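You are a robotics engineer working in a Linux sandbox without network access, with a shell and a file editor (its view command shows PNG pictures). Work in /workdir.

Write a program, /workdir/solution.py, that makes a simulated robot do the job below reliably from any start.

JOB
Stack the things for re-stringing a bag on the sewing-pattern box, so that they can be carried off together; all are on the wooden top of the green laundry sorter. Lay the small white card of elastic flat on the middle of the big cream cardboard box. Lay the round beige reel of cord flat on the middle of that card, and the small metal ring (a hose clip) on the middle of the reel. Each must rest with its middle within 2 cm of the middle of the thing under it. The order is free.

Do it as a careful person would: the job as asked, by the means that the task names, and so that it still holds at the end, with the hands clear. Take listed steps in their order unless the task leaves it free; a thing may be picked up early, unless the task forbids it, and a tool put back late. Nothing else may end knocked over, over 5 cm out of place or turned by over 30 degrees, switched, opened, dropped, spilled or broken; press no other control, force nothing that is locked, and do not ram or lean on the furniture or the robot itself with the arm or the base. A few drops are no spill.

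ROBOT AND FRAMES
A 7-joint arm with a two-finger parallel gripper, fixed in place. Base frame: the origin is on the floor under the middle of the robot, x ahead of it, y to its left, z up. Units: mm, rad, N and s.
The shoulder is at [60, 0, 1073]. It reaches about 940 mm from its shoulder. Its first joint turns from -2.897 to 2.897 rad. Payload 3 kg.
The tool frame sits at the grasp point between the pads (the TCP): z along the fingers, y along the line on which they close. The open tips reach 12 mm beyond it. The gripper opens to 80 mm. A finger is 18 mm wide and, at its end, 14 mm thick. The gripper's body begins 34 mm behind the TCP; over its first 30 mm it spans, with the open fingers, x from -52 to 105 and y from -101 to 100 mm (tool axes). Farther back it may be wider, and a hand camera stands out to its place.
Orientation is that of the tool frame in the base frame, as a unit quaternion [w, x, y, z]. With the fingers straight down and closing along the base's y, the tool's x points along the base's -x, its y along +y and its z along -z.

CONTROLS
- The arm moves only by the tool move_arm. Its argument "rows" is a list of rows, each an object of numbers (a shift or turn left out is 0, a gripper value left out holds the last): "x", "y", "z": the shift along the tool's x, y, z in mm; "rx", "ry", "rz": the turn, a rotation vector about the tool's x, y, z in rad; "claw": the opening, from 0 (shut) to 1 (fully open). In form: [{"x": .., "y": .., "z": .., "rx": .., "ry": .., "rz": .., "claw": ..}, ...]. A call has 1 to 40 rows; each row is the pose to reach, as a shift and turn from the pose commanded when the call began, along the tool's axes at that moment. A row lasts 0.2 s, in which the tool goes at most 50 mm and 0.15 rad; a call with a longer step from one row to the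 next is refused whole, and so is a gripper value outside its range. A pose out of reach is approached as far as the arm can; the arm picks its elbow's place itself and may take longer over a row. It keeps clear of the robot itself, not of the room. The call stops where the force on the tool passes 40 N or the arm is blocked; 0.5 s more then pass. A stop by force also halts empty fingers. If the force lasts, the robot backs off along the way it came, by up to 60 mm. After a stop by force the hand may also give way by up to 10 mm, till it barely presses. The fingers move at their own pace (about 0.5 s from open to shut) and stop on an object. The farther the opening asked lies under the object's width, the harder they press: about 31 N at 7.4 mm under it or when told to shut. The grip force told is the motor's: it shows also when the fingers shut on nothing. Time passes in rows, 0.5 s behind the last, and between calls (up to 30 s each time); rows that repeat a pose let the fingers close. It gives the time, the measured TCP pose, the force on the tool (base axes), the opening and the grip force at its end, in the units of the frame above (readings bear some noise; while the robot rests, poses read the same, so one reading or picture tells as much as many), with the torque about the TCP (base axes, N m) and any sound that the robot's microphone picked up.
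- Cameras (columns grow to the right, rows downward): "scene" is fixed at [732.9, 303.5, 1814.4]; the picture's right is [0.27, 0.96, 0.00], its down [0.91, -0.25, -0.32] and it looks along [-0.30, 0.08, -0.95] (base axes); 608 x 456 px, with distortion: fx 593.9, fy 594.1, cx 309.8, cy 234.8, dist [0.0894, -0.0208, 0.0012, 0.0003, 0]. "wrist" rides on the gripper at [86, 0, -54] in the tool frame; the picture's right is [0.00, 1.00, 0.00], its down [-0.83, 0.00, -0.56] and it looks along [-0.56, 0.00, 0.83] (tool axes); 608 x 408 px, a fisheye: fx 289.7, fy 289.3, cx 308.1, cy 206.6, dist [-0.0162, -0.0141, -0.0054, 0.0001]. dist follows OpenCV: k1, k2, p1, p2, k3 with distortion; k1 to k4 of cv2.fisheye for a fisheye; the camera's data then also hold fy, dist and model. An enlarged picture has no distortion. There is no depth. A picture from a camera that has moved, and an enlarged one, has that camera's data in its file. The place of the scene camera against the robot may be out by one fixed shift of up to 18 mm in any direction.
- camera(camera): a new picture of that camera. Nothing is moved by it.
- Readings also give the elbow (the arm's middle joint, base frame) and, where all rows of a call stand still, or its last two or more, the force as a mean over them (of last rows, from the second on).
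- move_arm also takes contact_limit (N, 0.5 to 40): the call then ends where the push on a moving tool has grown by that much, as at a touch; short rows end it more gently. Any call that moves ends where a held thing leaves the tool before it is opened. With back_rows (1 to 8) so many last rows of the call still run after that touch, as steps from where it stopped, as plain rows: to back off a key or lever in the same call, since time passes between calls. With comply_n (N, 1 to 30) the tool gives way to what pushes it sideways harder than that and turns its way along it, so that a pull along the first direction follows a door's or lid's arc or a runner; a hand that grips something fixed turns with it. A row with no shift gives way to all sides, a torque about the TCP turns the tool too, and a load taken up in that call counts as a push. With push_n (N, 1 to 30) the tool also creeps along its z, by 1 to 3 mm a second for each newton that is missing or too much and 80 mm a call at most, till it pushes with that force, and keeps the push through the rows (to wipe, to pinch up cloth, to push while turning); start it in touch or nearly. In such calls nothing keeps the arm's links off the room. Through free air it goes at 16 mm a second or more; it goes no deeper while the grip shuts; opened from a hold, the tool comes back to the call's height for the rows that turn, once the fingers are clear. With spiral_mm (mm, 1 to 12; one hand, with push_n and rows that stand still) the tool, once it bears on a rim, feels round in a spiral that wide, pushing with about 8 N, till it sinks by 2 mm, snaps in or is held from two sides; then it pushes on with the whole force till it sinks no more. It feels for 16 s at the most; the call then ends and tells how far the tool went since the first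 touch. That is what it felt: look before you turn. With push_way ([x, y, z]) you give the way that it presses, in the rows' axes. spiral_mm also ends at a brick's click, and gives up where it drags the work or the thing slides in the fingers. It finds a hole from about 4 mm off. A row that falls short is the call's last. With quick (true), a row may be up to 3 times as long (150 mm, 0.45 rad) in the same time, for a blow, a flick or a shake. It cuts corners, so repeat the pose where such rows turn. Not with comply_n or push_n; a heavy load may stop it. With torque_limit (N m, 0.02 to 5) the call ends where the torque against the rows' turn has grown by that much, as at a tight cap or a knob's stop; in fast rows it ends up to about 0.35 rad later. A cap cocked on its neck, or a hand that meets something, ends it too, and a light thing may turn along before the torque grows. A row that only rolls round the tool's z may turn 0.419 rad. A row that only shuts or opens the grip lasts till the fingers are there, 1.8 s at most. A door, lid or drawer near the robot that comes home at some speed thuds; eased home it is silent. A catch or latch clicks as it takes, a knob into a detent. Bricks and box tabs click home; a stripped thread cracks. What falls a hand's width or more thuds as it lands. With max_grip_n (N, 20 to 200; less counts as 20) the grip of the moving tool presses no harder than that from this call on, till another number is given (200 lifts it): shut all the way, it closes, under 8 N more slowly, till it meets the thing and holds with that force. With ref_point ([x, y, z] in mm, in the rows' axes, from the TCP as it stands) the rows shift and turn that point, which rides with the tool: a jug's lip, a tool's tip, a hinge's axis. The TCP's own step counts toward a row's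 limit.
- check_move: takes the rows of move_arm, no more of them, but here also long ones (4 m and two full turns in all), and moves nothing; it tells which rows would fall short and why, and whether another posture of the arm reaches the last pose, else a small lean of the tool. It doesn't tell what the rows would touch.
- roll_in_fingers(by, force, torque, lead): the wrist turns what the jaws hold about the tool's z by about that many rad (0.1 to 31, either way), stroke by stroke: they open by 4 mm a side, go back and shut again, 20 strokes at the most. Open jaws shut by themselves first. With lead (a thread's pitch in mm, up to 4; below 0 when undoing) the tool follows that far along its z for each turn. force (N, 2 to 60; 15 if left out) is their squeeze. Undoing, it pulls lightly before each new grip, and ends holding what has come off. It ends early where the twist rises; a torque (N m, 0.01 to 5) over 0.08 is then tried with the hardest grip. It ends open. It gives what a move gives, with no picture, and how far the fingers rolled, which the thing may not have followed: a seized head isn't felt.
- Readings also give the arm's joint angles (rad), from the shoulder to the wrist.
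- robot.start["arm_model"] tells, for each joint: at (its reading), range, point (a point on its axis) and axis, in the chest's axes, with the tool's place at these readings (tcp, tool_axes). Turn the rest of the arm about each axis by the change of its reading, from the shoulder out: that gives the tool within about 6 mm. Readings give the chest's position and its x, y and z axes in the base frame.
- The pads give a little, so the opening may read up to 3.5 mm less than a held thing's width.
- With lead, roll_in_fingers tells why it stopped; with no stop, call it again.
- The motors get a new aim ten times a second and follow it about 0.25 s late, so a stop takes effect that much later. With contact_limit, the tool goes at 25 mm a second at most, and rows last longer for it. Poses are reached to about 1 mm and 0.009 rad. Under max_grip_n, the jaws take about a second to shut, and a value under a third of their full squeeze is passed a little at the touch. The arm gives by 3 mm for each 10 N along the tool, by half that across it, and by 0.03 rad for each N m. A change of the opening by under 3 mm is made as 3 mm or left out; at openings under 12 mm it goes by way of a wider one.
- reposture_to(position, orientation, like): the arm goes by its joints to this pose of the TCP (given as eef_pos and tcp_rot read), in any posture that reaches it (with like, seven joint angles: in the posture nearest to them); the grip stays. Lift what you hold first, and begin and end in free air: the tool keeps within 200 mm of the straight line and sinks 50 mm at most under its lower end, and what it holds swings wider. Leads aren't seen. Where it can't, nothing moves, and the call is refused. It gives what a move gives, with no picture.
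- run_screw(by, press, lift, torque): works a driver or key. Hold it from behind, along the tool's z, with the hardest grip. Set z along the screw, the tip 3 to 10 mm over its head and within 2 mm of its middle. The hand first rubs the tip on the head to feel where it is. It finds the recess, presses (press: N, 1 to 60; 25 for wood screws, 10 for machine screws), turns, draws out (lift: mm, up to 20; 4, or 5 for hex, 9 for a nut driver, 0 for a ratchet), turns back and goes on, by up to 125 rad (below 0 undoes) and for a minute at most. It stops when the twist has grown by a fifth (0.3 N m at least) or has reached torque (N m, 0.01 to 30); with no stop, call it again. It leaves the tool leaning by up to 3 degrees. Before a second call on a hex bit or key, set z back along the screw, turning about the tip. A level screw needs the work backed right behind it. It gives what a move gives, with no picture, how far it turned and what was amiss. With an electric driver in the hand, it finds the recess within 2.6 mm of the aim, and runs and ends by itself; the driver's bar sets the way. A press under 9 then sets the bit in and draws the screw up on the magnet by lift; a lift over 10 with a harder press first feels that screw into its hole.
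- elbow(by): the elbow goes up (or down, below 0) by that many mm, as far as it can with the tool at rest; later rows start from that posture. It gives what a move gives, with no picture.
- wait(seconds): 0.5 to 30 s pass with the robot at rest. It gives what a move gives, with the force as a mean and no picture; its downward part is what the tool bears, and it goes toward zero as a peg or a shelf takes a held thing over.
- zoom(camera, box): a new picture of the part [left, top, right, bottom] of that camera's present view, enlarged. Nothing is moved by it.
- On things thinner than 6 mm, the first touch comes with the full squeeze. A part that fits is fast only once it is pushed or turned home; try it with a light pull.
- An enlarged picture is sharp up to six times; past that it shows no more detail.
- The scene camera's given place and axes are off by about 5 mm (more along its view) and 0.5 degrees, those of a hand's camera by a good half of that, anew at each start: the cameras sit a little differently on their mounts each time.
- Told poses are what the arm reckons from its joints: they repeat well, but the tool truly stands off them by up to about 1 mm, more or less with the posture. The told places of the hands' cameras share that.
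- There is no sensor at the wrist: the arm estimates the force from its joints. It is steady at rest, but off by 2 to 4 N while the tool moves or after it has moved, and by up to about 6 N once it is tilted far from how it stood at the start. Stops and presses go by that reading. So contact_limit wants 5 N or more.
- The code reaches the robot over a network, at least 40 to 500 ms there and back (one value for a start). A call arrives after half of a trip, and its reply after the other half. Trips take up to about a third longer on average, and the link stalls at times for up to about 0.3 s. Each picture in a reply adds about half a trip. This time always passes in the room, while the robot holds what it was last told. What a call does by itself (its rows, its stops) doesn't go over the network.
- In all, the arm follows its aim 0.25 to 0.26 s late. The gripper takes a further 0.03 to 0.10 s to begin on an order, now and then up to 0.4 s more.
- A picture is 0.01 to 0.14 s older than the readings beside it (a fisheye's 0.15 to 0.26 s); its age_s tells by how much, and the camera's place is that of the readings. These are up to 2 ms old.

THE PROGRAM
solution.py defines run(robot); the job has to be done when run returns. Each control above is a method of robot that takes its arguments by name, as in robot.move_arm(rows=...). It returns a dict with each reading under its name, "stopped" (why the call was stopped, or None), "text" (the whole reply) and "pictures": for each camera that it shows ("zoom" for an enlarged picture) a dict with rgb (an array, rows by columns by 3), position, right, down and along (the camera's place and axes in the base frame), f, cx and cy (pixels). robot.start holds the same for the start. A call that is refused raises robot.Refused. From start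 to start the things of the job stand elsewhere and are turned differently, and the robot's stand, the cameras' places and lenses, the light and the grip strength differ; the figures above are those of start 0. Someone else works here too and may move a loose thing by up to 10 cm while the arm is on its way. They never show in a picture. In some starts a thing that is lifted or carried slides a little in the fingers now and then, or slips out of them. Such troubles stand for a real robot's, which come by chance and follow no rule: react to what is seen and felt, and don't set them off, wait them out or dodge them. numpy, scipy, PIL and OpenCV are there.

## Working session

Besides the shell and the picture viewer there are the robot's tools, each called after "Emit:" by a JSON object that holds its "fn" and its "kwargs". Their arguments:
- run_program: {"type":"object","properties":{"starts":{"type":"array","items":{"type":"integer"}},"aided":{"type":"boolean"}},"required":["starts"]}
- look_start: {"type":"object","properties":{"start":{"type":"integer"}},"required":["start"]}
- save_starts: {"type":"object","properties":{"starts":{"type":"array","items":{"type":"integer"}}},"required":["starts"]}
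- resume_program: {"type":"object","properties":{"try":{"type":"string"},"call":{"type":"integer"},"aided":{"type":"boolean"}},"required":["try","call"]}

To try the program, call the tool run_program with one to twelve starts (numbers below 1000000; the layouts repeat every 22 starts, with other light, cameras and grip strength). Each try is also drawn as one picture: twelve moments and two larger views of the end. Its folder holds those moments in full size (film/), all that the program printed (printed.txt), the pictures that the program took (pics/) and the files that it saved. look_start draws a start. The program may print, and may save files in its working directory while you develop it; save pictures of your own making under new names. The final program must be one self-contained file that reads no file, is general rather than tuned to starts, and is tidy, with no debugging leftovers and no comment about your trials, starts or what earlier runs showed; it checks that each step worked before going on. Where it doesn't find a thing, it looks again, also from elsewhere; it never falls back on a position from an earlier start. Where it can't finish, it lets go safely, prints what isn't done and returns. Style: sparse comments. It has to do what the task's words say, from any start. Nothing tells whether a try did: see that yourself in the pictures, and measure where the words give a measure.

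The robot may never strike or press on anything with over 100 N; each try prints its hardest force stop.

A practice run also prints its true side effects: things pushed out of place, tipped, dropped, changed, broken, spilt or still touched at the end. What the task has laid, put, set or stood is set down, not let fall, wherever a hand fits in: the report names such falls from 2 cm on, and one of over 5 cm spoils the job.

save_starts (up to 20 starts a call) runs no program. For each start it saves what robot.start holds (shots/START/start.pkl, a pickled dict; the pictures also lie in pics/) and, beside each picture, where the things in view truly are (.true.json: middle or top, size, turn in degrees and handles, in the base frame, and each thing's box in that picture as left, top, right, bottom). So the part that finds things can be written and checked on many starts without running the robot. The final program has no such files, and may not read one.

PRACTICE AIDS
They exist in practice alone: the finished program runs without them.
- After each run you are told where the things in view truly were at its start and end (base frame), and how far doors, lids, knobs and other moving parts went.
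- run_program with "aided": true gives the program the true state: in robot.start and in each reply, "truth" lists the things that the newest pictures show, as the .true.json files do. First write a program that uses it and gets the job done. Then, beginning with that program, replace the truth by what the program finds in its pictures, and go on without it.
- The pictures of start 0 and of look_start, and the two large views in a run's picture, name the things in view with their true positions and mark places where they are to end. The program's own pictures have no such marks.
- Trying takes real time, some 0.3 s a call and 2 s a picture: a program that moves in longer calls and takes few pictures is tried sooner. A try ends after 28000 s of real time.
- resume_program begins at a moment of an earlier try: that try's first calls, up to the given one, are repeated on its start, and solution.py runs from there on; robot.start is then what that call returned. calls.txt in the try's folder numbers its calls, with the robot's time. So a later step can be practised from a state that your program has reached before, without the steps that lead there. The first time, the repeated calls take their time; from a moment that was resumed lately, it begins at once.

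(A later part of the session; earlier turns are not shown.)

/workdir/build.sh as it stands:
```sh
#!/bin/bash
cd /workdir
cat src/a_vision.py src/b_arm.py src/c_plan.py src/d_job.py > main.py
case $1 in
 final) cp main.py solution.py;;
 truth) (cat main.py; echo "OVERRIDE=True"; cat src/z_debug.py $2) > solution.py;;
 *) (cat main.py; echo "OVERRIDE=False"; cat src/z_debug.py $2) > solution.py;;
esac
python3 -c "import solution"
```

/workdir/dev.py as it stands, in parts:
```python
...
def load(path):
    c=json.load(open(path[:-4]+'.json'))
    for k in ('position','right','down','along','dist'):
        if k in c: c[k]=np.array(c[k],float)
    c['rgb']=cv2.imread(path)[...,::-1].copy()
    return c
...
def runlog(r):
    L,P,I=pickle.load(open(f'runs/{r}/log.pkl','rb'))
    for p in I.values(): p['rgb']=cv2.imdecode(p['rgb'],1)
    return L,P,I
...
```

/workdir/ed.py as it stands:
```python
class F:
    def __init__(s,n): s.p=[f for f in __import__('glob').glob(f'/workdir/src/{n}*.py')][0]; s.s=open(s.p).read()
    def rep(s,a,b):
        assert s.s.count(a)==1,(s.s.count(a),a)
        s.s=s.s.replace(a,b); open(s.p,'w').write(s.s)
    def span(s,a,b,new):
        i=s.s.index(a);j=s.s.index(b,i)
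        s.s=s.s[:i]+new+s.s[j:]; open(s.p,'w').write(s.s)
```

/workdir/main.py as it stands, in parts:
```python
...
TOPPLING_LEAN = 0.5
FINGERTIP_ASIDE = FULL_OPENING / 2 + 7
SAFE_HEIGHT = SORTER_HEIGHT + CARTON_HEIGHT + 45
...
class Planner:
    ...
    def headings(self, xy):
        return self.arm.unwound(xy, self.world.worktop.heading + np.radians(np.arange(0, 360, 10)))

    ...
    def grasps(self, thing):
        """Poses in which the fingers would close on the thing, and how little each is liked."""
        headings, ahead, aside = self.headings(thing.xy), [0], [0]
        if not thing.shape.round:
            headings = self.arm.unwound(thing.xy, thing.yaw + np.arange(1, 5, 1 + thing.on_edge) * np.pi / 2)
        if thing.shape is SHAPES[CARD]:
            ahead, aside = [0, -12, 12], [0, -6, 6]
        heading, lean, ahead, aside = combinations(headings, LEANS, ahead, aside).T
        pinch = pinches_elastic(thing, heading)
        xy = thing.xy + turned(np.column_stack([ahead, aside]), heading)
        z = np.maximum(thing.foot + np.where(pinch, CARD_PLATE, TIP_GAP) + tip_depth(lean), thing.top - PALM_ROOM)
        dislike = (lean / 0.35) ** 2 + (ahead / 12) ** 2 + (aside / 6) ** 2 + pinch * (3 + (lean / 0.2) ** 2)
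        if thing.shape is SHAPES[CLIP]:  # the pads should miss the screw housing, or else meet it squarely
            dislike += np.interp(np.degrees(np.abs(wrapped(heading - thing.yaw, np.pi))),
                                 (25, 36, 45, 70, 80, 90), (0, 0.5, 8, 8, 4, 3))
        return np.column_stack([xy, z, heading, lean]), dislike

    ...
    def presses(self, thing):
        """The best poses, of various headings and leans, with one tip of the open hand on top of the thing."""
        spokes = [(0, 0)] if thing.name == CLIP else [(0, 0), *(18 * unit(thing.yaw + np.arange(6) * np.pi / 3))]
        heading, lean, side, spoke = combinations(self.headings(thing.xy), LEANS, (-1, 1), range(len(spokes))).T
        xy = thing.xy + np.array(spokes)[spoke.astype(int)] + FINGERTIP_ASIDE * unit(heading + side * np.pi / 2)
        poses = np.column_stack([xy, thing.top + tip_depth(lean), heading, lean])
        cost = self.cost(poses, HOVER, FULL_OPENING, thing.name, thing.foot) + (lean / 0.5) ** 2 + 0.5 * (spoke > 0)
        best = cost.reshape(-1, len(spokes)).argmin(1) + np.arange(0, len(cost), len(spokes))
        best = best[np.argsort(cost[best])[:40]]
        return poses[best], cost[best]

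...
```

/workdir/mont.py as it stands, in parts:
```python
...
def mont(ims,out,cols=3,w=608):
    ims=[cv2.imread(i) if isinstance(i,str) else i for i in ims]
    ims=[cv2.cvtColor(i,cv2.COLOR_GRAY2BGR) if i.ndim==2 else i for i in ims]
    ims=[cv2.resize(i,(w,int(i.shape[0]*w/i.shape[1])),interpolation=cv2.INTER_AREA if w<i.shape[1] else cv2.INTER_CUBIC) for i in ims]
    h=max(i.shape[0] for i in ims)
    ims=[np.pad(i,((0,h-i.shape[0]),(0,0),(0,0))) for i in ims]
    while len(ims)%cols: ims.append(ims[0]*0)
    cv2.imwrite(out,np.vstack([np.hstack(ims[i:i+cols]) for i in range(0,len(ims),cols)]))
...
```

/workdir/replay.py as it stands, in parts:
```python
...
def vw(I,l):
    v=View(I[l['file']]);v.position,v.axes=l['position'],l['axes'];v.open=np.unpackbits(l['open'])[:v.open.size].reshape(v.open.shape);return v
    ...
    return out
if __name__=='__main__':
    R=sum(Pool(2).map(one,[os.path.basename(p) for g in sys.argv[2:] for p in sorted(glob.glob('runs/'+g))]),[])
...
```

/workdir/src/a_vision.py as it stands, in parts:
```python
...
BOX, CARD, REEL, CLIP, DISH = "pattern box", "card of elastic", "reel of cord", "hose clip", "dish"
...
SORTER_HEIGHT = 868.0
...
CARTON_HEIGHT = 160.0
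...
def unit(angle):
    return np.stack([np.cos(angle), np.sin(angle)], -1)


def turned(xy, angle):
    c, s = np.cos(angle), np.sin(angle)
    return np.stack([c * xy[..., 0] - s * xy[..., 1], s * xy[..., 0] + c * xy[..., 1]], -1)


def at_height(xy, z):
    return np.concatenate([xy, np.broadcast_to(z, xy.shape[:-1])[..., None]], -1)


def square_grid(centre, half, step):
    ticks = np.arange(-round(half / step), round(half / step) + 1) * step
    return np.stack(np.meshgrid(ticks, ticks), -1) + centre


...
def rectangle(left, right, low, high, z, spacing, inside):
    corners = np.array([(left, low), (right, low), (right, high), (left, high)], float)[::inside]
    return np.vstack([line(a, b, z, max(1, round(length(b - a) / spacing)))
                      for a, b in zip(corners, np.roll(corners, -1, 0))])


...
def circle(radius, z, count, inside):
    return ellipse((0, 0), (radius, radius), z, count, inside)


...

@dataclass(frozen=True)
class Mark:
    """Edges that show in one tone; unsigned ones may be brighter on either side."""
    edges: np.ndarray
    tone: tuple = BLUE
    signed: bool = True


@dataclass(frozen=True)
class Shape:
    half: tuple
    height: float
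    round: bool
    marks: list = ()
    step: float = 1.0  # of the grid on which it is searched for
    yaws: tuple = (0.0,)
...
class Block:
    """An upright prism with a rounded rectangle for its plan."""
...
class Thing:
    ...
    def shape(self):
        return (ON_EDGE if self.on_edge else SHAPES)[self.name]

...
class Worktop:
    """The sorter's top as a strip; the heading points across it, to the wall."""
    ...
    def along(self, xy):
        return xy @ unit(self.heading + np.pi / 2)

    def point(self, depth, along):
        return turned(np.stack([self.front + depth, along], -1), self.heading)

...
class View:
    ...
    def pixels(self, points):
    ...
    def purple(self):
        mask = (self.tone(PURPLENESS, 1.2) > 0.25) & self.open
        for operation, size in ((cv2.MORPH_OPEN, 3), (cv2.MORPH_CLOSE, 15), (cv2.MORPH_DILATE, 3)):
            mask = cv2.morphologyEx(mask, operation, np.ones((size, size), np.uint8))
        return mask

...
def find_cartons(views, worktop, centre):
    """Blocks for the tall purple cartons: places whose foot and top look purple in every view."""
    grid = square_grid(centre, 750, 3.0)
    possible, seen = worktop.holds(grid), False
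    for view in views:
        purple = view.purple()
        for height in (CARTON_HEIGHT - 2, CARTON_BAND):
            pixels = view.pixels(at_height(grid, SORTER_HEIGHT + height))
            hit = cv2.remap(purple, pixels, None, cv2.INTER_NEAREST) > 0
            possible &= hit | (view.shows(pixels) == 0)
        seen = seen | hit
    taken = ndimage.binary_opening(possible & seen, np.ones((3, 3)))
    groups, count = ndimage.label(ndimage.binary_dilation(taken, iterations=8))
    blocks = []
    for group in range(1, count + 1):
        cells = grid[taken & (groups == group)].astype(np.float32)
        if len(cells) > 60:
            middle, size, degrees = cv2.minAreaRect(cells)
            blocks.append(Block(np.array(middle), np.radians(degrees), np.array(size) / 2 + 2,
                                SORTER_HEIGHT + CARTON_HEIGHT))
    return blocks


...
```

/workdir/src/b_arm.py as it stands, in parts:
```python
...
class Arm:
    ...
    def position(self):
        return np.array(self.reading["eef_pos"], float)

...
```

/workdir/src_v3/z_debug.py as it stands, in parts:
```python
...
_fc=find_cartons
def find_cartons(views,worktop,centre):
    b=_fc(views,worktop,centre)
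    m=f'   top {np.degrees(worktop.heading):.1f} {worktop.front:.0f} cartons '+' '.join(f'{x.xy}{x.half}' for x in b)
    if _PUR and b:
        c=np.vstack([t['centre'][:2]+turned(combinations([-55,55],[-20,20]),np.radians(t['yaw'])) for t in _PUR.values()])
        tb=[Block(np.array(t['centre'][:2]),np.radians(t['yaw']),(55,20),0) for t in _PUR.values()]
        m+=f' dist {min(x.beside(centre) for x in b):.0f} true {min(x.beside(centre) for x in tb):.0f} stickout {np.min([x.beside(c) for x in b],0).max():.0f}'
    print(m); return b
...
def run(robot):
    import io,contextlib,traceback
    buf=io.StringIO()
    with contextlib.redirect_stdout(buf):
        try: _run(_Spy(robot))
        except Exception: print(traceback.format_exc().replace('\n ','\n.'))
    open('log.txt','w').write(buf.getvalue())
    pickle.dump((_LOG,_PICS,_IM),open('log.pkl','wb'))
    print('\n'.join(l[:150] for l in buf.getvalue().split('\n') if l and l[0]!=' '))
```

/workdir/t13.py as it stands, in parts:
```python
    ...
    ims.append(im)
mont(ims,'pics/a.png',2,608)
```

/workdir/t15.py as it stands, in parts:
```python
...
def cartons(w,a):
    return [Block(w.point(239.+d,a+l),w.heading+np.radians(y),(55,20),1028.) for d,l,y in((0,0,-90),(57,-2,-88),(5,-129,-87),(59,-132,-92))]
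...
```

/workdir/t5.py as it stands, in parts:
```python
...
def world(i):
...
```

```bash
cd /workdir && python3 - <<'E'
from ed import F
f=F('a_')
f.rep('''@dataclass
class Thing:
''','''@dataclass
class Heap(Block):
    """A block that fills only a part of its rectangle, given by the distances to it on a grid."""
    grid: np.ndarray = None
    gaps: np.ndarray = None

    def beside(self, xy):
        cells = (xy - self.grid[0, 0]) / (self.grid[1, 1] - self.grid[0, 0])
        gaps = ndimage.map_coordinates(self.gaps.T, cells.reshape(-1, 2).T, order=1, mode="nearest")
        return np.maximum(super().beside(xy), gaps.reshape(xy.shape[:-1]))


@dataclass
class Thing:
''')
f.span('''        cells = grid[taken & (groups == group)].astype(np.float32)
''','''    return blocks
''','''        plan = taken & (groups == group)
        if plan.sum() > 60:
            middle, size, degrees = cv2.minAreaRect(grid[plan].astype(np.float32))
            gaps = step * (ndimage.distance_transform_edt(~plan) - ndimage.distance_transform_edt(plan))
            blocks.append(Heap(np.array(middle), np.radians(degrees), np.array(size) / 2 + margin,
                               SORTER_HEIGHT + CARTON_HEIGHT, grid=grid, gaps=gaps - margin))
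''')
f.rep('''    grid = square_grid(centre, 750, 3.0)
''','''    step, margin = 3.0, 3.0
    grid = square_grid(centre, 750, step)
''')
f=F('b_')
f.rep('''        headings, ahead, aside = self.headings(thing.xy), [0], [0]
''','''        headings, ahead, aside = self.headings(thing.xy), [0, -1, 1][:3 - 2 * thing.on_edge], [0]
''')
f.rep('''            ahead, aside = [0, -12, 12], [0, -6, 6]
''','''            aside = [0, -1, 1]
''')
f.rep('''turned(np.column_stack([ahead, aside]), heading)''','''turned(np.column_stack([ahead, aside / 2]) * GRASP_LEEWAY[thing.name], heading)''')
f.rep('''(ahead / 12) ** 2 + (aside / 6) ** 2 + pinch''','''1.5 * np.abs(ahead) + np.abs(aside) + pinch''')
f.rep('''        spokes = [(0, 0)] if thing.name == CLIP else [(0, 0), *(18 * unit(thing.yaw + np.arange(6) * np.pi / 3))]
''','''        spokes = [(0, 0), *(PRESS_LEEWAY[thing.name] * unit(self.world.worktop.heading + np.arange(8) * np.pi / 4))]
''')
f.rep('''FINGERTIP_ASIDE =''','''GRASP_LEEWAY = {CARD: 12.0, REEL: 4.0, CLIP: 3.5}  # how far off its middle a thing may be taken
PRESS_LEEWAY = {CARD: 20.0, REEL: 22.0, CLIP: 8.0}
FINGERTIP_ASIDE =''')
f=F('z_')
f.rep('''    b=_fc(views,worktop,centre)
''','''    b=_fc(views,worktop,centre)
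    _CV.append(dict(views=[dict(file=v.lens.get('file'),open=np.packbits(v.open),position=v.position.copy(),axes=v.axes.copy()) for v in views],worktop=dict(vars(worktop)),centre=centre))
''')
f.rep("_T={}; ","_CV=[]; _T={}; ")
f.rep("    pickle.dump((_LOG","    pickle.dump((_CV,list(_PUR.values())),open('cartons.pkl','wb'))\n    pickle.dump((_LOG")
E
./build.sh dev; python3 t14.py
```

```text
18 [  60.     0.2 1073.1]
 grasp [0. 0.] -9.1 615.0 621.0
 grasp [ 0. -5.] -10.0 633.0 640.0
 grasp [-10.  -5.] -16.8 633.0 641.0
 grasp [-10.   0.] -17.5 615.0 621.0
 grasp [10. -5.] -19.7 633.0 640.0
 press [20.  0.] -0.4 595.0 10.9
 press [10.  0.] -1.4 602.0 11.8
 press [0. 0.] -5.1 610.0 15.1
 press [20. -5.] -5.1 612.0 15.2
 press [-10.   0.] -6.4 619.0 16.4
20 [  60.    -0.2 1073.1]
 grasp [ 0. 30.] 3.0 702.0 700.0
 grasp [-10.  30.] 0.2 700.0 698.0
 grasp [10. 30.] 0.2 706.0 705.0
 grasp [ 0. 25.] -2.4 713.0 713.0
 grasp [10. 25.] -5.1 717.0 717.0
 press [10. 30.] 8.4 689.0 6.4
 press [20. 30.] 5.4 688.0 8.1
 press [150. -45.] 5.7 669.0 8.9
 press [ 0. 30.] 3.0 693.0 10.2
 press [150. -40.] 2.8 675.0 10.4Traceback (most recent call last):
  File "<stdin>", line 34, in <module>
  File "/workdir/ed.py", line 4, in rep
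    assert s.s.count(a)==1,(s.s.count(a),a)
           ^^^^^^^^^^^^^^^
AssertionError: (0, '        headings, ahead, aside = self.headings(thing.xy), [0], [0]\n')
```

Emit:
{"fn": "run_program", "kwargs": {"starts": [18,20,14,13], "aided": true}}

```text
start 18: the program ran to its end; ended at 143 s after 66 calls; force stops 0; side effects: none; picture: runs/031_start18/film.png
truly, at the start (base frame, mm): elastic card middle [493.0, 199.0, 873.0], turned 45.0 degrees; pattern box middle [378.0, 569.0, 903.0], turned -123.0 degrees; cord reel middle [263.0, 351.0, 878.0], turned 152.0 degrees; large hose clip middle [619.0, 426.0, 872.0], turned 91.0 degrees; coin middle [106.0, 667.0, 877.0], turned 75.0 degrees; door key middle [123.0, 683.0, 880.0], turned 105.0 degrees; trinket dish middle [123.0, 683.0, 880.0], turned 75.0 degrees; coin middle [145.0, 677.0, 877.0], turned 155.0 degrees; coin middle [112.0, 703.0, 879.0], turned 114.0 degrees
truly, at the end (base frame, mm): elastic card middle [377.0, 569.0, 943.0], turned 45.0 degrees; pattern box middle [378.0, 569.0, 903.0], turned -123.0 degrees; cord reel middle [377.0, 569.0, 958.0], turned 152.0 degrees; large hose clip middle [619.0, 426.0, 872.0], turned 91.0 degrees; colour catcher box middle [588.0, 292.0, 948.0], turned -45.0 degrees; colour catcher box middle [629.0, 331.0, 948.0], turned -43.0 degrees; colour catcher box middle [682.0, 204.0, 948.0], turned -42.0 degrees; colour catcher box middle [722.0, 240.0, 948.0], turned -47.0 degrees; sorter right drawer middle [600.0, 142.0, 751.0], slid to 0.0 (shut 0.0, open 257.0)
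truly, parts that move: sorter middle drawer slides from 0 (shut) to 257 (open) mm: 0 at the start, 0 to 0 on the way, 0 at the end; sorter left drawer slides from 0 (shut) to 257 (open) mm: 0 at the start, 0 to 0 on the way, 0 at the end; sorter right drawer slides from 0 (shut) to 257 (open) mm: 0 at the start, 0 to 0 on the way, 0 at the end
slide hose clip [618.9 428.2]
Trying again: the hose clip lies in a tight place.
slide hose clip [618.8 428. ]
Not done: the hand cannot get at the hose clip. Not known to be stacked: hose clip.

start 20: the program ran to its end; ended at 186 s after 98 calls; force stops 0; side effects: none; picture: runs/031_start20/film.png
truly, at the start (base frame, mm): elastic card middle [665.0, -282.0, 873.0], turned 0.0 degrees; pattern box middle [734.0, 41.0, 903.0], turned 81.0 degrees; cord reel middle [563.0, 190.0, 878.0], turned 0.0 degrees; large hose clip middle [922.0, -166.0, 872.0], turned -91.0 degrees; colour catcher box middle [772.0, -359.0, 948.0], turned -90.0 degrees
truly, at the end (base frame, mm): elastic card middle [736.0, 40.0, 943.0], turned 11.0 degrees; pattern box middle [734.0, 41.0, 903.0], turned 81.0 degrees; cord reel middle [736.0, 39.0, 958.0], turned 1.0 degrees; large hose clip middle [736.0, 38.0, 972.0], turned -91.0 degrees; coin middle [664.0, 281.0, 877.0], turned 110.0 degrees; door key middle [653.0, 300.0, 880.0], turned 60.0 degrees; trinket dish middle [653.0, 300.0, 880.0], turned 30.0 degrees; coin middle [630.0, 300.0, 877.0], turned 30.0 degrees; coin middle [659.0, 322.0, 879.0], turned 69.0 degrees; colour catcher box middle [772.0, -359.0, 948.0], turned -90.0 degrees; colour catcher box middle [829.0, -361.0, 948.0], turned -88.0 degrees
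truly, parts that move: sorter middle drawer slides from 0 (shut) to 257 (open) mm: 0 at the start, 0 to 0 on the way, 0 at the end; sorter left drawer slides from 0 (shut) to 257 (open) mm: 0 at the start, 0 to 0 on the way, 0 at the end; sorter right drawer slides from 0 (shut) to 257 (open) mm: 0 at the start, 0 to 0 on the way, 0 at the end
slide hose clip [ 919.6 -164.3]
moved 67 hose clip [894.0, -165.0, 872.0] -91.0 tilt 0
slid to [ 890.7 -163.9]
Done: the card, the reel and the hose clip are stacked on the box.

start 14: the program ran to its end; ended at 191 s after 103 calls; force stops 0; side effects: none; picture: runs/031_start14/film.png
truly, at the start (base frame, mm): elastic card middle [750.0, 330.0, 873.0], turned 45.0 degrees; pattern box middle [595.0, 517.0, 903.0], turned -44.0 degrees; cord reel middle [437.0, 445.0, 878.0], turned -12.0 degrees; large hose clip middle [671.0, 387.0, 872.0], turned 98.0 degrees; sorter middle drawer middle [548.0, 336.0, 751.0], slid to 0.0 (shut 0.0, open 257.0); colour catcher box middle [800.0, 221.0, 948.0], turned -45.0 degrees
truly, at the end (base frame, mm): elastic card middle [596.0, 520.0, 943.0], turned 85.0 degrees; pattern box middle [595.0, 517.0, 903.0], turned -43.0 degrees; cord reel middle [597.0, 521.0, 958.0], turned -12.0 degrees; large hose clip middle [598.0, 520.0, 972.0], turned -31.0 degrees; coin middle [365.0, 691.0, 877.0], turned 155.0 degrees; sorter middle drawer middle [548.0, 336.0, 751.0], slid to 0.0 (shut 0.0, open 257.0); door key middle [343.0, 697.0, 880.0], turned 105.0 degrees; trinket dish middle [343.0, 697.0, 880.0], turned 75.0 degrees; coin middle [326.0, 680.0, 877.0], turned 75.0 degrees; colour catcher box middle [800.0, 221.0, 948.0], turned -45.0 degrees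; colour catcher box middle [842.0, 260.0, 948.0], turned -43.0 degrees; coin middle [331.0, 716.0, 879.0], turned 114.0 degrees; sorter left drawer middle [284.0, 600.0, 751.0], slid to 0.0 (shut 0.0, open 257.0)
truly, parts that move: sorter middle drawer slides from 0 (shut) to 257 (open) mm: 0 at the start, 0 to 0 on the way, 0 at the end; sorter left drawer slides from 0 (shut) to 257 (open) mm: 0 at the start, 0 to 0 on the way, 0 at the end; sorter right drawer slides from 0 (shut) to 257 (open) mm: 0 at the start, 0 to 0 on the way, 0 at the end
Trying again: the hose clip does not show where it was.
Done: the card, the reel and the hose clip are stacked on the box.

start 13: the program ran to its end; ended at 138 s after 79 calls; force stops 0; side effects: none; picture: runs/031_start13/film.png
truly, at the start (base frame, mm): elastic card middle [729.0, 232.0, 873.0], turned 45.0 degrees; pattern box middle [535.0, 506.0, 903.0], turned 38.0 degrees; cord reel middle [361.0, 541.0, 878.0], turned -58.0 degrees; large hose clip middle [792.0, 263.0, 872.0], turned 25.0 degrees
truly, at the end (base frame, mm): elastic card middle [536.0, 504.0, 943.0], turned 45.0 degrees; pattern box middle [535.0, 506.0, 903.0], turned 38.0 degrees; cord reel middle [537.0, 503.0, 958.0], turned -58.0 degrees; large hose clip middle [537.0, 503.0, 972.0], turned 24.0 degrees; coin middle [382.0, 723.0, 877.0], turned 155.0 degrees; door key middle [360.0, 729.0, 880.0], turned 105.0 degrees; coin middle [343.0, 713.0, 877.0], turned 75.0 degrees; trinket dish middle [360.0, 729.0, 880.0], turned 75.0 degrees; coin middle [349.0, 749.0, 879.0], turned 114.0 degrees; colour catcher box middle [836.0, 327.0, 948.0], turned -45.0 degrees; colour catcher box middle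 [877.0, 366.0, 948.0], turned -43.0 degrees
truly, parts that move: sorter middle drawer slides from 0 (shut) to 257 (open) mm: 0 at the start, 0 to 0 on the way, 0 at the end; sorter left drawer slides from 0 (shut) to 257 (open) mm: 0 at the start, 0 to 0 on the way, 0 at the end; sorter right drawer slides from 0 (shut) to 257 (open) mm: 0 at the start, 0 to 0 on the way, 0 at the end
Done: the card, the reel and the hose clip are stacked on the box.
```

```bash
cd /workdir && python3 - <<'E'
from ed import F
f=F('c_')
f.rep('''        headings, ahead, aside = self.headings(thing.xy), [0], [0]
''','''        headings, ahead, aside = self.headings(thing.xy), [0] if thing.on_edge else [0, -1, 1], [0]
''')
f.rep('''            ahead, aside = [0, -12, 12], [0, -6, 6]
''','''            aside = [0, -0.5, 0.5]
''')
f.rep('''turned(np.column_stack([ahead, aside]), heading)''','''turned(np.column_stack([ahead, aside]) * GRASP_LEEWAY[thing.name], heading)''')
f.rep('''(ahead / 12) ** 2 + (aside / 6) ** 2 + pinch''','''1.5 * ahead ** 2 + 4 * aside ** 2 + pinch''')
f.rep('''        spokes = [(0, 0)] if thing.name == CLIP else [(0, 0), *(18 * unit(thing.yaw + np.arange(6) * np.pi / 3))]
''','''        spokes = [(0, 0), *(PRESS_LEEWAY[thing.name] * unit(self.world.worktop.heading + np.arange(8) * np.pi / 4))]
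''')
f.rep('''FINGERTIP_ASIDE =''','''GRASP_LEEWAY = {CARD: 12.0, REEL: 4.0, CLIP: 3.5}  # how far off its middle a thing may be taken
PRESS_LEEWAY = {CARD: 20.0, REEL: 22.0, CLIP: 9.0}
FINGERTIP_ASIDE =''')
f=F('z_')
f.rep('''    b=_fc(views,worktop,centre)
''','''    b=_fc(views,worktop,centre)
    _CV.append(dict(views=[dict(file=v.lens.get('file'),open=np.packbits(v.open),position=v.position.copy(),axes=v.axes.copy()) for v in views],worktop=dict(vars(worktop)),centre=centre))
''')
f.rep("_T={}; ","_CV=[]; _T={}; ")
f.rep("    pickle.dump((_LOG","    pickle.dump((_CV,list(_PUR.values())),open('cartons.pkl','wb'))\n    pickle.dump((_LOG")
E
./build.sh dev; python3 t14.py
```

```text
18 [  60.     0.2 1073.1]
 grasp [0. 0.] -5.6 618.0 625.0
 grasp [ 0. -5.] -6.5 630.0 637.0
 grasp [0. 0.] -9.1 615.0 621.0
 grasp [ 0. -5.] -10.0 633.0 640.0
 grasp [0. 0.] -12.6 611.0 618.0
 press [20.  0.] 5.6 600.0 7.0
 press [10.  0.] 4.9 608.0 7.4
 press [0. 0.] 1.3 616.0 10.0
 press [20. -5.] 1.2 605.0 10.1
 press [10. -5.] -1.0 611.0 11.9
20 [  60.    -0.2 1073.1]
 grasp [ 0. 30.] 6.5 698.0 697.0
 grasp [-10.  30.] 3.7 697.0 695.0
 grasp [10. 30.] 3.7 703.0 702.0
 grasp [ 0. 30.] 3.0 702.0 700.0
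 grasp [ 0. 25.] 1.1 710.0 710.0
 press [10. 30.] 17.4 680.0 2.8
 press [ 0. 30.] 12.0 684.0 4.9
 press [20. 30.] 11.8 683.0 4.9
 press [10. 25.] 12.1 691.0 5.0
 press [20. 25.] 11.2 689.0 5.3
```

Emit:
{"fn": "run_program", "kwargs": {"starts": [18,40,4], "aided": true}}

```text
start 18: the program ran to its end; ended at 266 s after 105 calls; force stops 0; side effects: none; picture: runs/032_start18/film.png
truly, at the start (base frame, mm): elastic card middle [493.0, 199.0, 873.0], turned 45.0 degrees; pattern box middle [378.0, 569.0, 903.0], turned -123.0 degrees; cord reel middle [263.0, 351.0, 878.0], turned 152.0 degrees; large hose clip middle [619.0, 426.0, 872.0], turned 91.0 degrees; coin middle [106.0, 667.0, 877.0], turned 75.0 degrees; door key middle [123.0, 683.0, 880.0], turned 105.0 degrees; trinket dish middle [123.0, 683.0, 880.0], turned 75.0 degrees; coin middle [145.0, 677.0, 877.0], turned 155.0 degrees; coin middle [112.0, 703.0, 879.0], turned 114.0 degrees
truly, at the end (base frame, mm): elastic card middle [378.0, 569.0, 943.0], turned 45.0 degrees; pattern box middle [378.0, 569.0, 903.0], turned -123.0 degrees; cord reel middle [379.0, 569.0, 958.0], turned 152.0 degrees; large hose clip middle [378.0, 569.0, 972.0], turned 113.0 degrees; coin middle [145.0, 677.0, 877.0], turned 155.0 degrees; door key middle [123.0, 683.0, 880.0], turned 105.0 degrees; trinket dish middle [123.0, 683.0, 880.0], turned 75.0 degrees; coin middle [106.0, 667.0, 877.0], turned 75.0 degrees; sorter middle drawer middle [336.0, 407.0, 751.0], slid to 0.0 (shut 0.0, open 257.0); coin middle [112.0, 703.0, 879.0], turned 114.0 degrees; colour catcher box middle [588.0, 292.0, 948.0], turned -45.0 degrees; colour catcher box middle [629.0, 331.0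, 948.0], turned -43.0 degrees
truly, parts that move: sorter middle drawer slides from 0 (shut) to 257 (open) mm: 0 at the start, 0 to 0 on the way, 0 at the end; sorter left drawer slides from 0 (shut) to 257 (open) mm: 0 at the start, 0 to 0 on the way, 0 at the end; sorter right drawer slides from 0 (shut) to 257 (open) mm: 0 at the start, 0 to 0 on the way, 0 at the end
slide hose clip [619.4 428.2]
Trying again: the hose clip lies in a tight place.
slide hose clip [619.1 427.9]
moved 74 hose clip [564.0, 412.0, 872.0] 94.0 tilt 0
slid to [562.9 412.9]
Done: the card, the reel and the hose clip are stacked on the box.

start 40: the program ran to its end; ended at 263 s after 108 calls; force stops 0; side effects: none; picture: runs/032_start40/film.png
truly, at the start (base frame, mm): elastic card middle [493.0, 199.0, 873.0], turned 45.0 degrees; pattern box middle [378.0, 569.0, 903.0], turned -123.0 degrees; cord reel middle [263.0, 351.0, 878.0], turned 152.0 degrees; large hose clip middle [619.0, 426.0, 872.0], turned 91.0 degrees; colour catcher box middle [588.0, 292.0, 948.0], turned -45.0 degrees; colour catcher box middle [629.0, 331.0, 948.0], turned -43.0 degrees; colour catcher box middle [682.0, 204.0, 948.0], turned -42.0 degrees; colour catcher box middle [722.0, 240.0, 948.0], turned -47.0 degrees
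truly, at the end (base frame, mm): elastic card middle [378.0, 569.0, 943.0], turned 45.0 degrees; pattern box middle [378.0, 569.0, 903.0], turned -123.0 degrees; cord reel middle [379.0, 569.0, 958.0], turned 152.0 degrees; large hose clip middle [380.0, 568.0, 972.0], turned 66.0 degrees; coin middle [145.0, 677.0, 877.0], turned 155.0 degrees; door key middle [123.0, 683.0, 880.0], turned 105.0 degrees; trinket dish middle [123.0, 683.0, 880.0], turned 75.0 degrees; coin middle [106.0, 667.0, 877.0], turned 75.0 degrees; coin middle [112.0, 703.0, 879.0], turned 114.0 degrees; colour catcher box middle [588.0, 292.0, 948.0], turned -45.0 degrees; colour catcher box middle [629.0, 331.0, 948.0], turned -43.0 degrees
truly, parts that move: sorter middle drawer slides from 0 (shut) to 257 (open) mm: 0 at the start, 0 to 0 on the way, 0 at the end; sorter left drawer slides from 0 (shut) to 257 (open) mm: 0 at the start, 0 to 0 on the way, 0 at the end; sorter right drawer slides from 0 (shut) to 257 (open) mm: 0 at the start, 0 to 0 on the way, 0 at the end
slide hose clip [620.2 425.5]
Trying again: the hose clip lies in a tight place.
slide hose clip [620.3 425.6]
moved 76 hose clip [600.0, 446.0, 872.0] 92.0 tilt 0
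slid to [600.2 446.2]
Done: the card, the reel and the hose clip are stacked on the box.

start 4: the program ran to its end; ended at 234 s after 122 calls; force stops 0; side effects: none; picture: runs/032_start4/film.png
truly, at the start (base frame, mm): elastic card middle [603.0, 189.0, 873.0], turned 45.0 degrees; pattern box middle [525.0, 531.0, 903.0], turned -151.0 degrees; cord reel middle [431.0, 667.0, 878.0], turned 132.0 degrees; large hose clip middle [656.0, 242.0, 872.0], turned 14.0 degrees; colour catcher box middle [730.0, 292.0, 948.0], turned -45.0 degrees
truly, at the end (base frame, mm): elastic card middle [526.0, 530.0, 943.0], turned 46.0 degrees; pattern box middle [525.0, 531.0, 903.0], turned -151.0 degrees; cord reel middle [527.0, 531.0, 958.0], turned 132.0 degrees; large hose clip middle [527.0, 530.0, 972.0], turned 14.0 degrees; colour catcher box middle [730.0, 292.0, 948.0], turned -45.0 degrees; colour catcher box middle [771.0, 331.0, 948.0], turned -43.0 degrees; coin middle [285.0, 679.0, 877.0], turned 155.0 degrees; door key middle [263.0, 685.0, 880.0], turned 105.0 degrees; trinket dish middle [263.0, 684.0, 880.0], turned 75.0 degrees; coin middle [246.0, 668.0, 877.0], turned 75.0 degrees; coin middle [252.0, 704.0, 879.0], turned 114.0 degrees
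truly, parts that move: sorter middle drawer slides from 0 (shut) to 257 (open) mm: 0 at the start, 0 to 0 on the way, 0 at the end; sorter right drawer slides from 0 (shut) to 257 (open) mm: 0 at the start, 0 to 0 on the way, 0 at the end
Trying again: the card of elastic is not in the fingers.
moved 30 stic card [623.0, 130.0, 873.0] 46.0 tilt 0
Trying again: the card of elastic does not show where it was.
Trying again: the card of elastic is not in the fingers.
Done: the card, the reel and the hose clip are stacked on the box.
```

```bash
cd /workdir && cat > t16.py <<'E'
from t5 import *
from replay import vw
def carve(r,k):
    L,P,I=runlog(r);C,PUR=pickle.load(open(f'runs/{r}/cartons.pkl','rb'));c=C[k];w=Worktop(**c['worktop'])
    return find_cartons([vw(I,v) for v in c['views']],w,c['centre']),w,PUR,len(C)
def draw(B,w,PUR,label):
    tb=[Block(np.array(t['centre'][:2]),np.radians(t['yaw']),(55,20),0) for t in PUR]
    a=max(w.along(b.xy) for b in tb)
    al,d=np.meshgrid(np.arange(a+120,a-280,-.75),np.arange(420,150,-.75));xy=w.point(d,al)
    e=np.min([b.beside(xy) for b in B],0);t=np.min([b.beside(xy) for b in tb],0)
    im=np.zeros(e.shape+(3,),'u1');im[...,2]=200*(t<0);im[...,1]=160*(e<0);im[...,0]=60
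    cv2.putText(im,f'{label} out {e[t<0].max():.1f}',(5,350),0,.6,(255,255,255));return im
if __name__=='__main__':
    ims=[]
    for a in sys.argv[1:]:
        r,k=a.split(':');B,w,PUR,n=carve(r,int(k));ims.append(draw(B,w,PUR,f'{a}/{n}'))
    mont(ims,'pics/a.png',3,533)
E
python3 t16.py 032_start18:3 032_start18:8 032_start18:11 032_start40:3 032_start40:8 032_start40:11 032_start4:3 032_start4:6 032_start4:-2; cat lg.sh; ./lg.sh 032_start18 62 90 | cut -c1-170
```

```text
#!/bin/bash
# lg.sh run from to
sed -n "${2:-1},${3:-400}p" runs/$1/log.txt | sed 's/ q7 [-0-9. ]*st/ st/; s/stopped in row//; s/; the comm.*//; s/the force on the tool changed by as much as was asked/TOUCH/' | cut -c1-150
 42 t97.3 mv14 [378.4 569.9 995.7  54.8   0. ] F [0.5, -0.9, 0.1] op 62.8 28.2 st 579.0  
   held true-model [-0.6 -0.2] 0.7 tilt 0
   see 043_wrist patt [378.2 568.9] foot 868 score 0.22 ERR [ 0.2 -0.1] dz 0 dyaw 0
   see 043_wrist card [378.4 569.2] foot 938 score 0.17 ERR [1.4 0.2] dz 0 dyaw 0
 44 t101.2 mv2 [378.  569.1 978.4  54.9   0. ] F [0.1, -0.5, 0.1] op 62.8 28.7 st 575.0  
 45 t105.1 mv17 [378.6 569.2 961.3  54.9   0. ] F [-0.2, 0.0, 3.0] op 62.8 28.7 st 572.0  15: TOUCH
   held true-model [-0.2  0.4] 0.1 tilt 0
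   see 046_wrist patt [379.1 567.2] foot 868 score 0.03 ERR [ 1.1 -1.8] dz 0 dyaw -1
 47 t107.6 mv3 [378.6 569.1 961.3  54.9   0. ] F [-0.3, 0.0, 1.6] op 68.6 0.0 st 572.0  
 48 t108.8 mv2 [378.7 569.6 963.5  54.9  -0.3] F [0.1, -0.6, 0.8] op 68.6 0.0 st 574.0  
 49 t110.5 mv3 [378.6 569.6 963.5  54.9  -0.3] F [-0.1, -0.7, 0.7] op 79.6 0.0 st 574.0  
 50 t112.1 mv4 [378.5 569.4 998.7  54.9  -0.3] F [0.0, -0.9, -0.3] op 79.6 0.0 st 581.0  
 51 t113.5 mv3 [ 364.9  553.2 1073.1   60.4    0.5] F [0.7, -0.6, 0.5] op 79.6 0.1 st 580.0  
   see 052_wrist patt [377.7 568.4] foot 868 score 0.22 ERR [-0.3 -0.6] dz 0 dyaw 0
   see 052_wrist reel [378.4 568.7] foot 948 score 0.28 ERR [ 0.4 -0.3] dz 0 dyaw 0
   top 45.0 384 cartons [727.3 263.6][ 96.8 187.8] dist 284 true 288 stickout 7
 53 t118.3 mv9 [ 544.2  353.3 1073.5   36.8   -0.1] F [-0.3, 0.7, 1.3] op 79.6 0.1 st 552.0  
   see 054_wrist patt [376.1 568.8] foot 868 score 0.20 ERR [-1.9 -0.2] dz 0 dyaw 1
   top 45.0 384 cartons [833.6 177.4][ 95.2 317. ] dist 27 true 23 stickout 13
   see 055_zoom hose [619.4 428.2] foot 868 score 0.36 ERR [0.4 2.2] dz 0 dyaw 5
 56 t121.5 mv2 [ 541.   350.4 1073.4   36.4   -0.1] F [0.2, -0.6, 1.2] op 79.6 0.1 st 548.0  
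   see 057_wrist patt [376.2 569. ] foot 868 score 0.20 ERR [-1.8  0. ] dz 0 dyaw 1
   top 45.0 384 cartons [832.2 176.4][ 95.8 316.2] dist 27 true 23 stickout 9
slide hose clip [619.4 428.2]
Trying again: the hose clip lies in a tight place.
 58 t140.4 mv2 [ 541.   350.5 1073.2   36.4   -0.1] F [0.1, -0.7, 1.2] op 79.6 0.1 st 548.0  
 59 t142.8 mv8 [ 362.3  555.5 1072.8   60.8    0.1] F [0.4, 0.3, 0.3] op 79.6 0.1 st 582.0  
   see 060_wrist patt [377.8 568.3] foot 868 score 0.22 ERR [-0.2 -0.7] dz 0 dyaw 0
   see 060_wrist reel [378.3 569. ] foot 948 score 0.28 ERR [ 0.3 -0. ] dz 0 dyaw 0
```

View /workdir/pics/a.png

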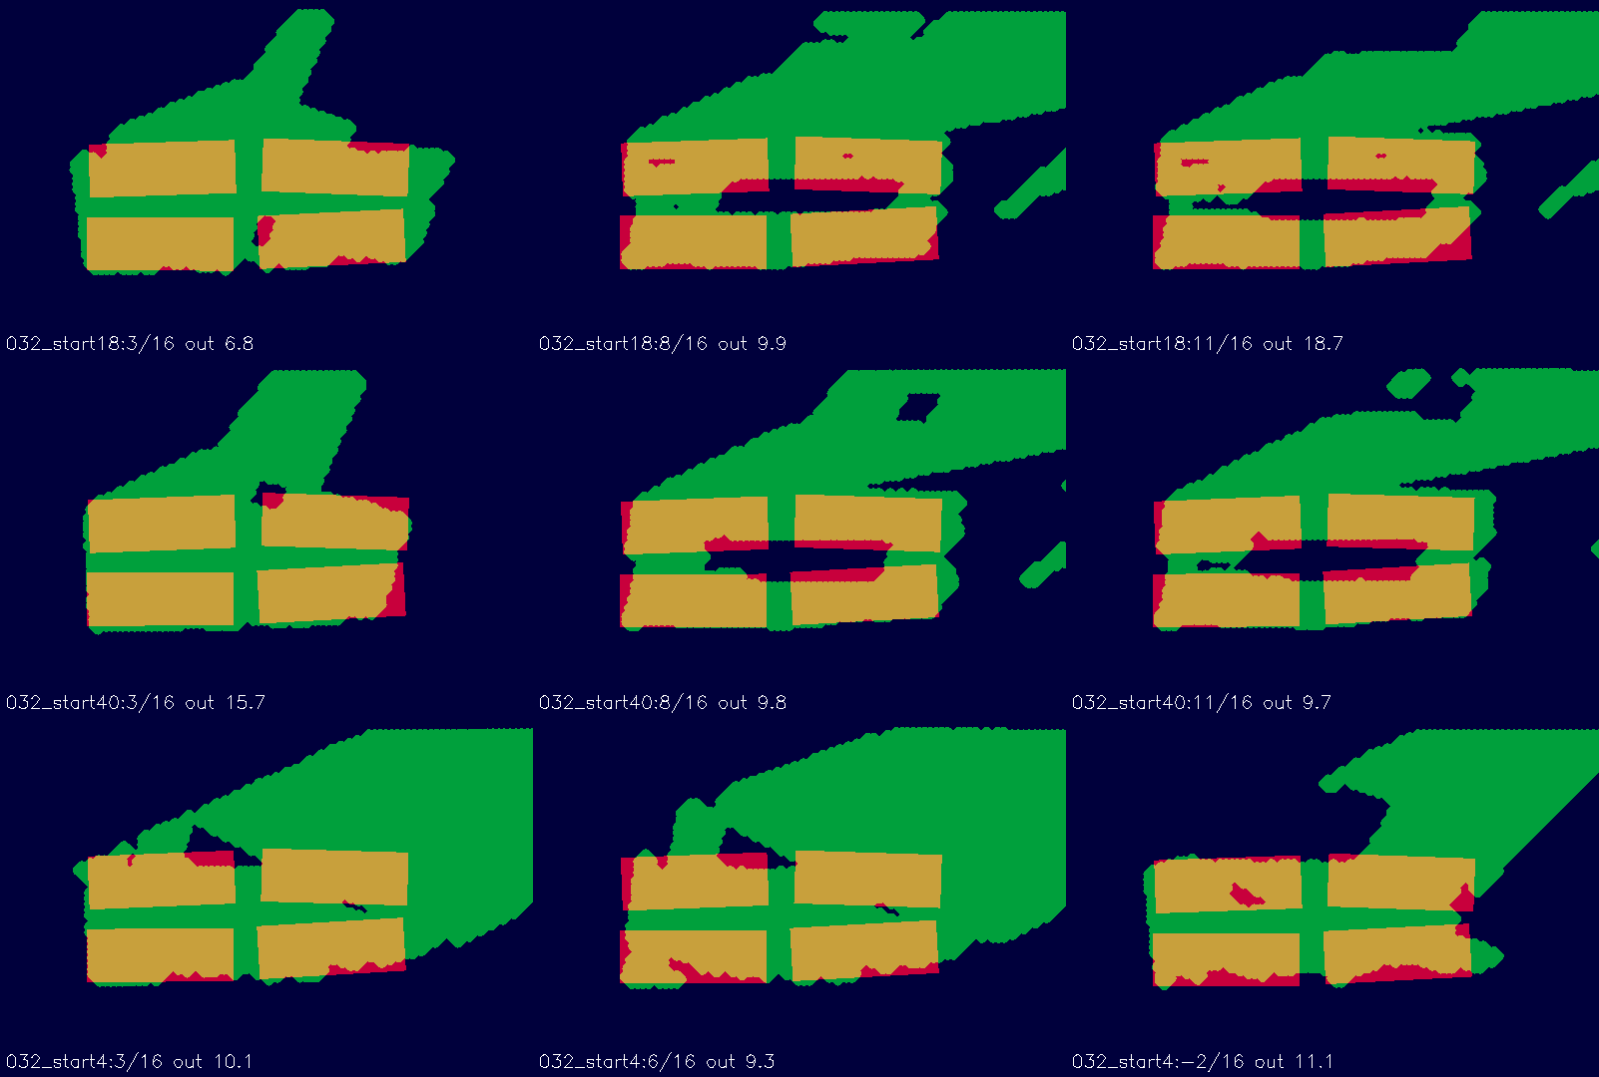

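```bash
cd /workdir && cat > t17.py <<'E'
from t16 import *
ims=[]
for a in sys.argv[1:]:
    r,k=a.split(':');L,P,I=runlog(r);C,PUR=pickle.load(open(f'runs/{r}/cartons.pkl','rb'));v=vw(I,C[int(k)]['views'][-1])
    im=cv2.resize((255*(v.rgb[...,::-1]/255)**.7).astype('u1'),None,fx=2,fy=2);m=cv2.resize(v.purple(),None,fx=2,fy=2,interpolation=0)
    cv2.drawContours(im,cv2.findContours(m,cv2.RETR_LIST,cv2.CHAIN_APPROX_NONE)[0],-1,(0,255,0),1)
    for t in PUR:
        e=rectangle(-55,55,-20,20,0,4,1)[:,:2];e=t['centre'][:2]+turned(e,np.radians(t['yaw']))
        for z,c in((1026,(0,255,255)),(894,(255,255,0))):
            for p in v.pixels(at_height(e,z)): cv2.circle(im,tuple(np.round(p*2+.5).astype(int).tolist()),1,c,-1)
    ims.append(im[:,:900])
mont(ims,'pics/a.png',2,800)
E
python3 t17.py 032_start40:7 032_start40:3 032_start4:6 032_start4:2
```

```text
(no output)
```

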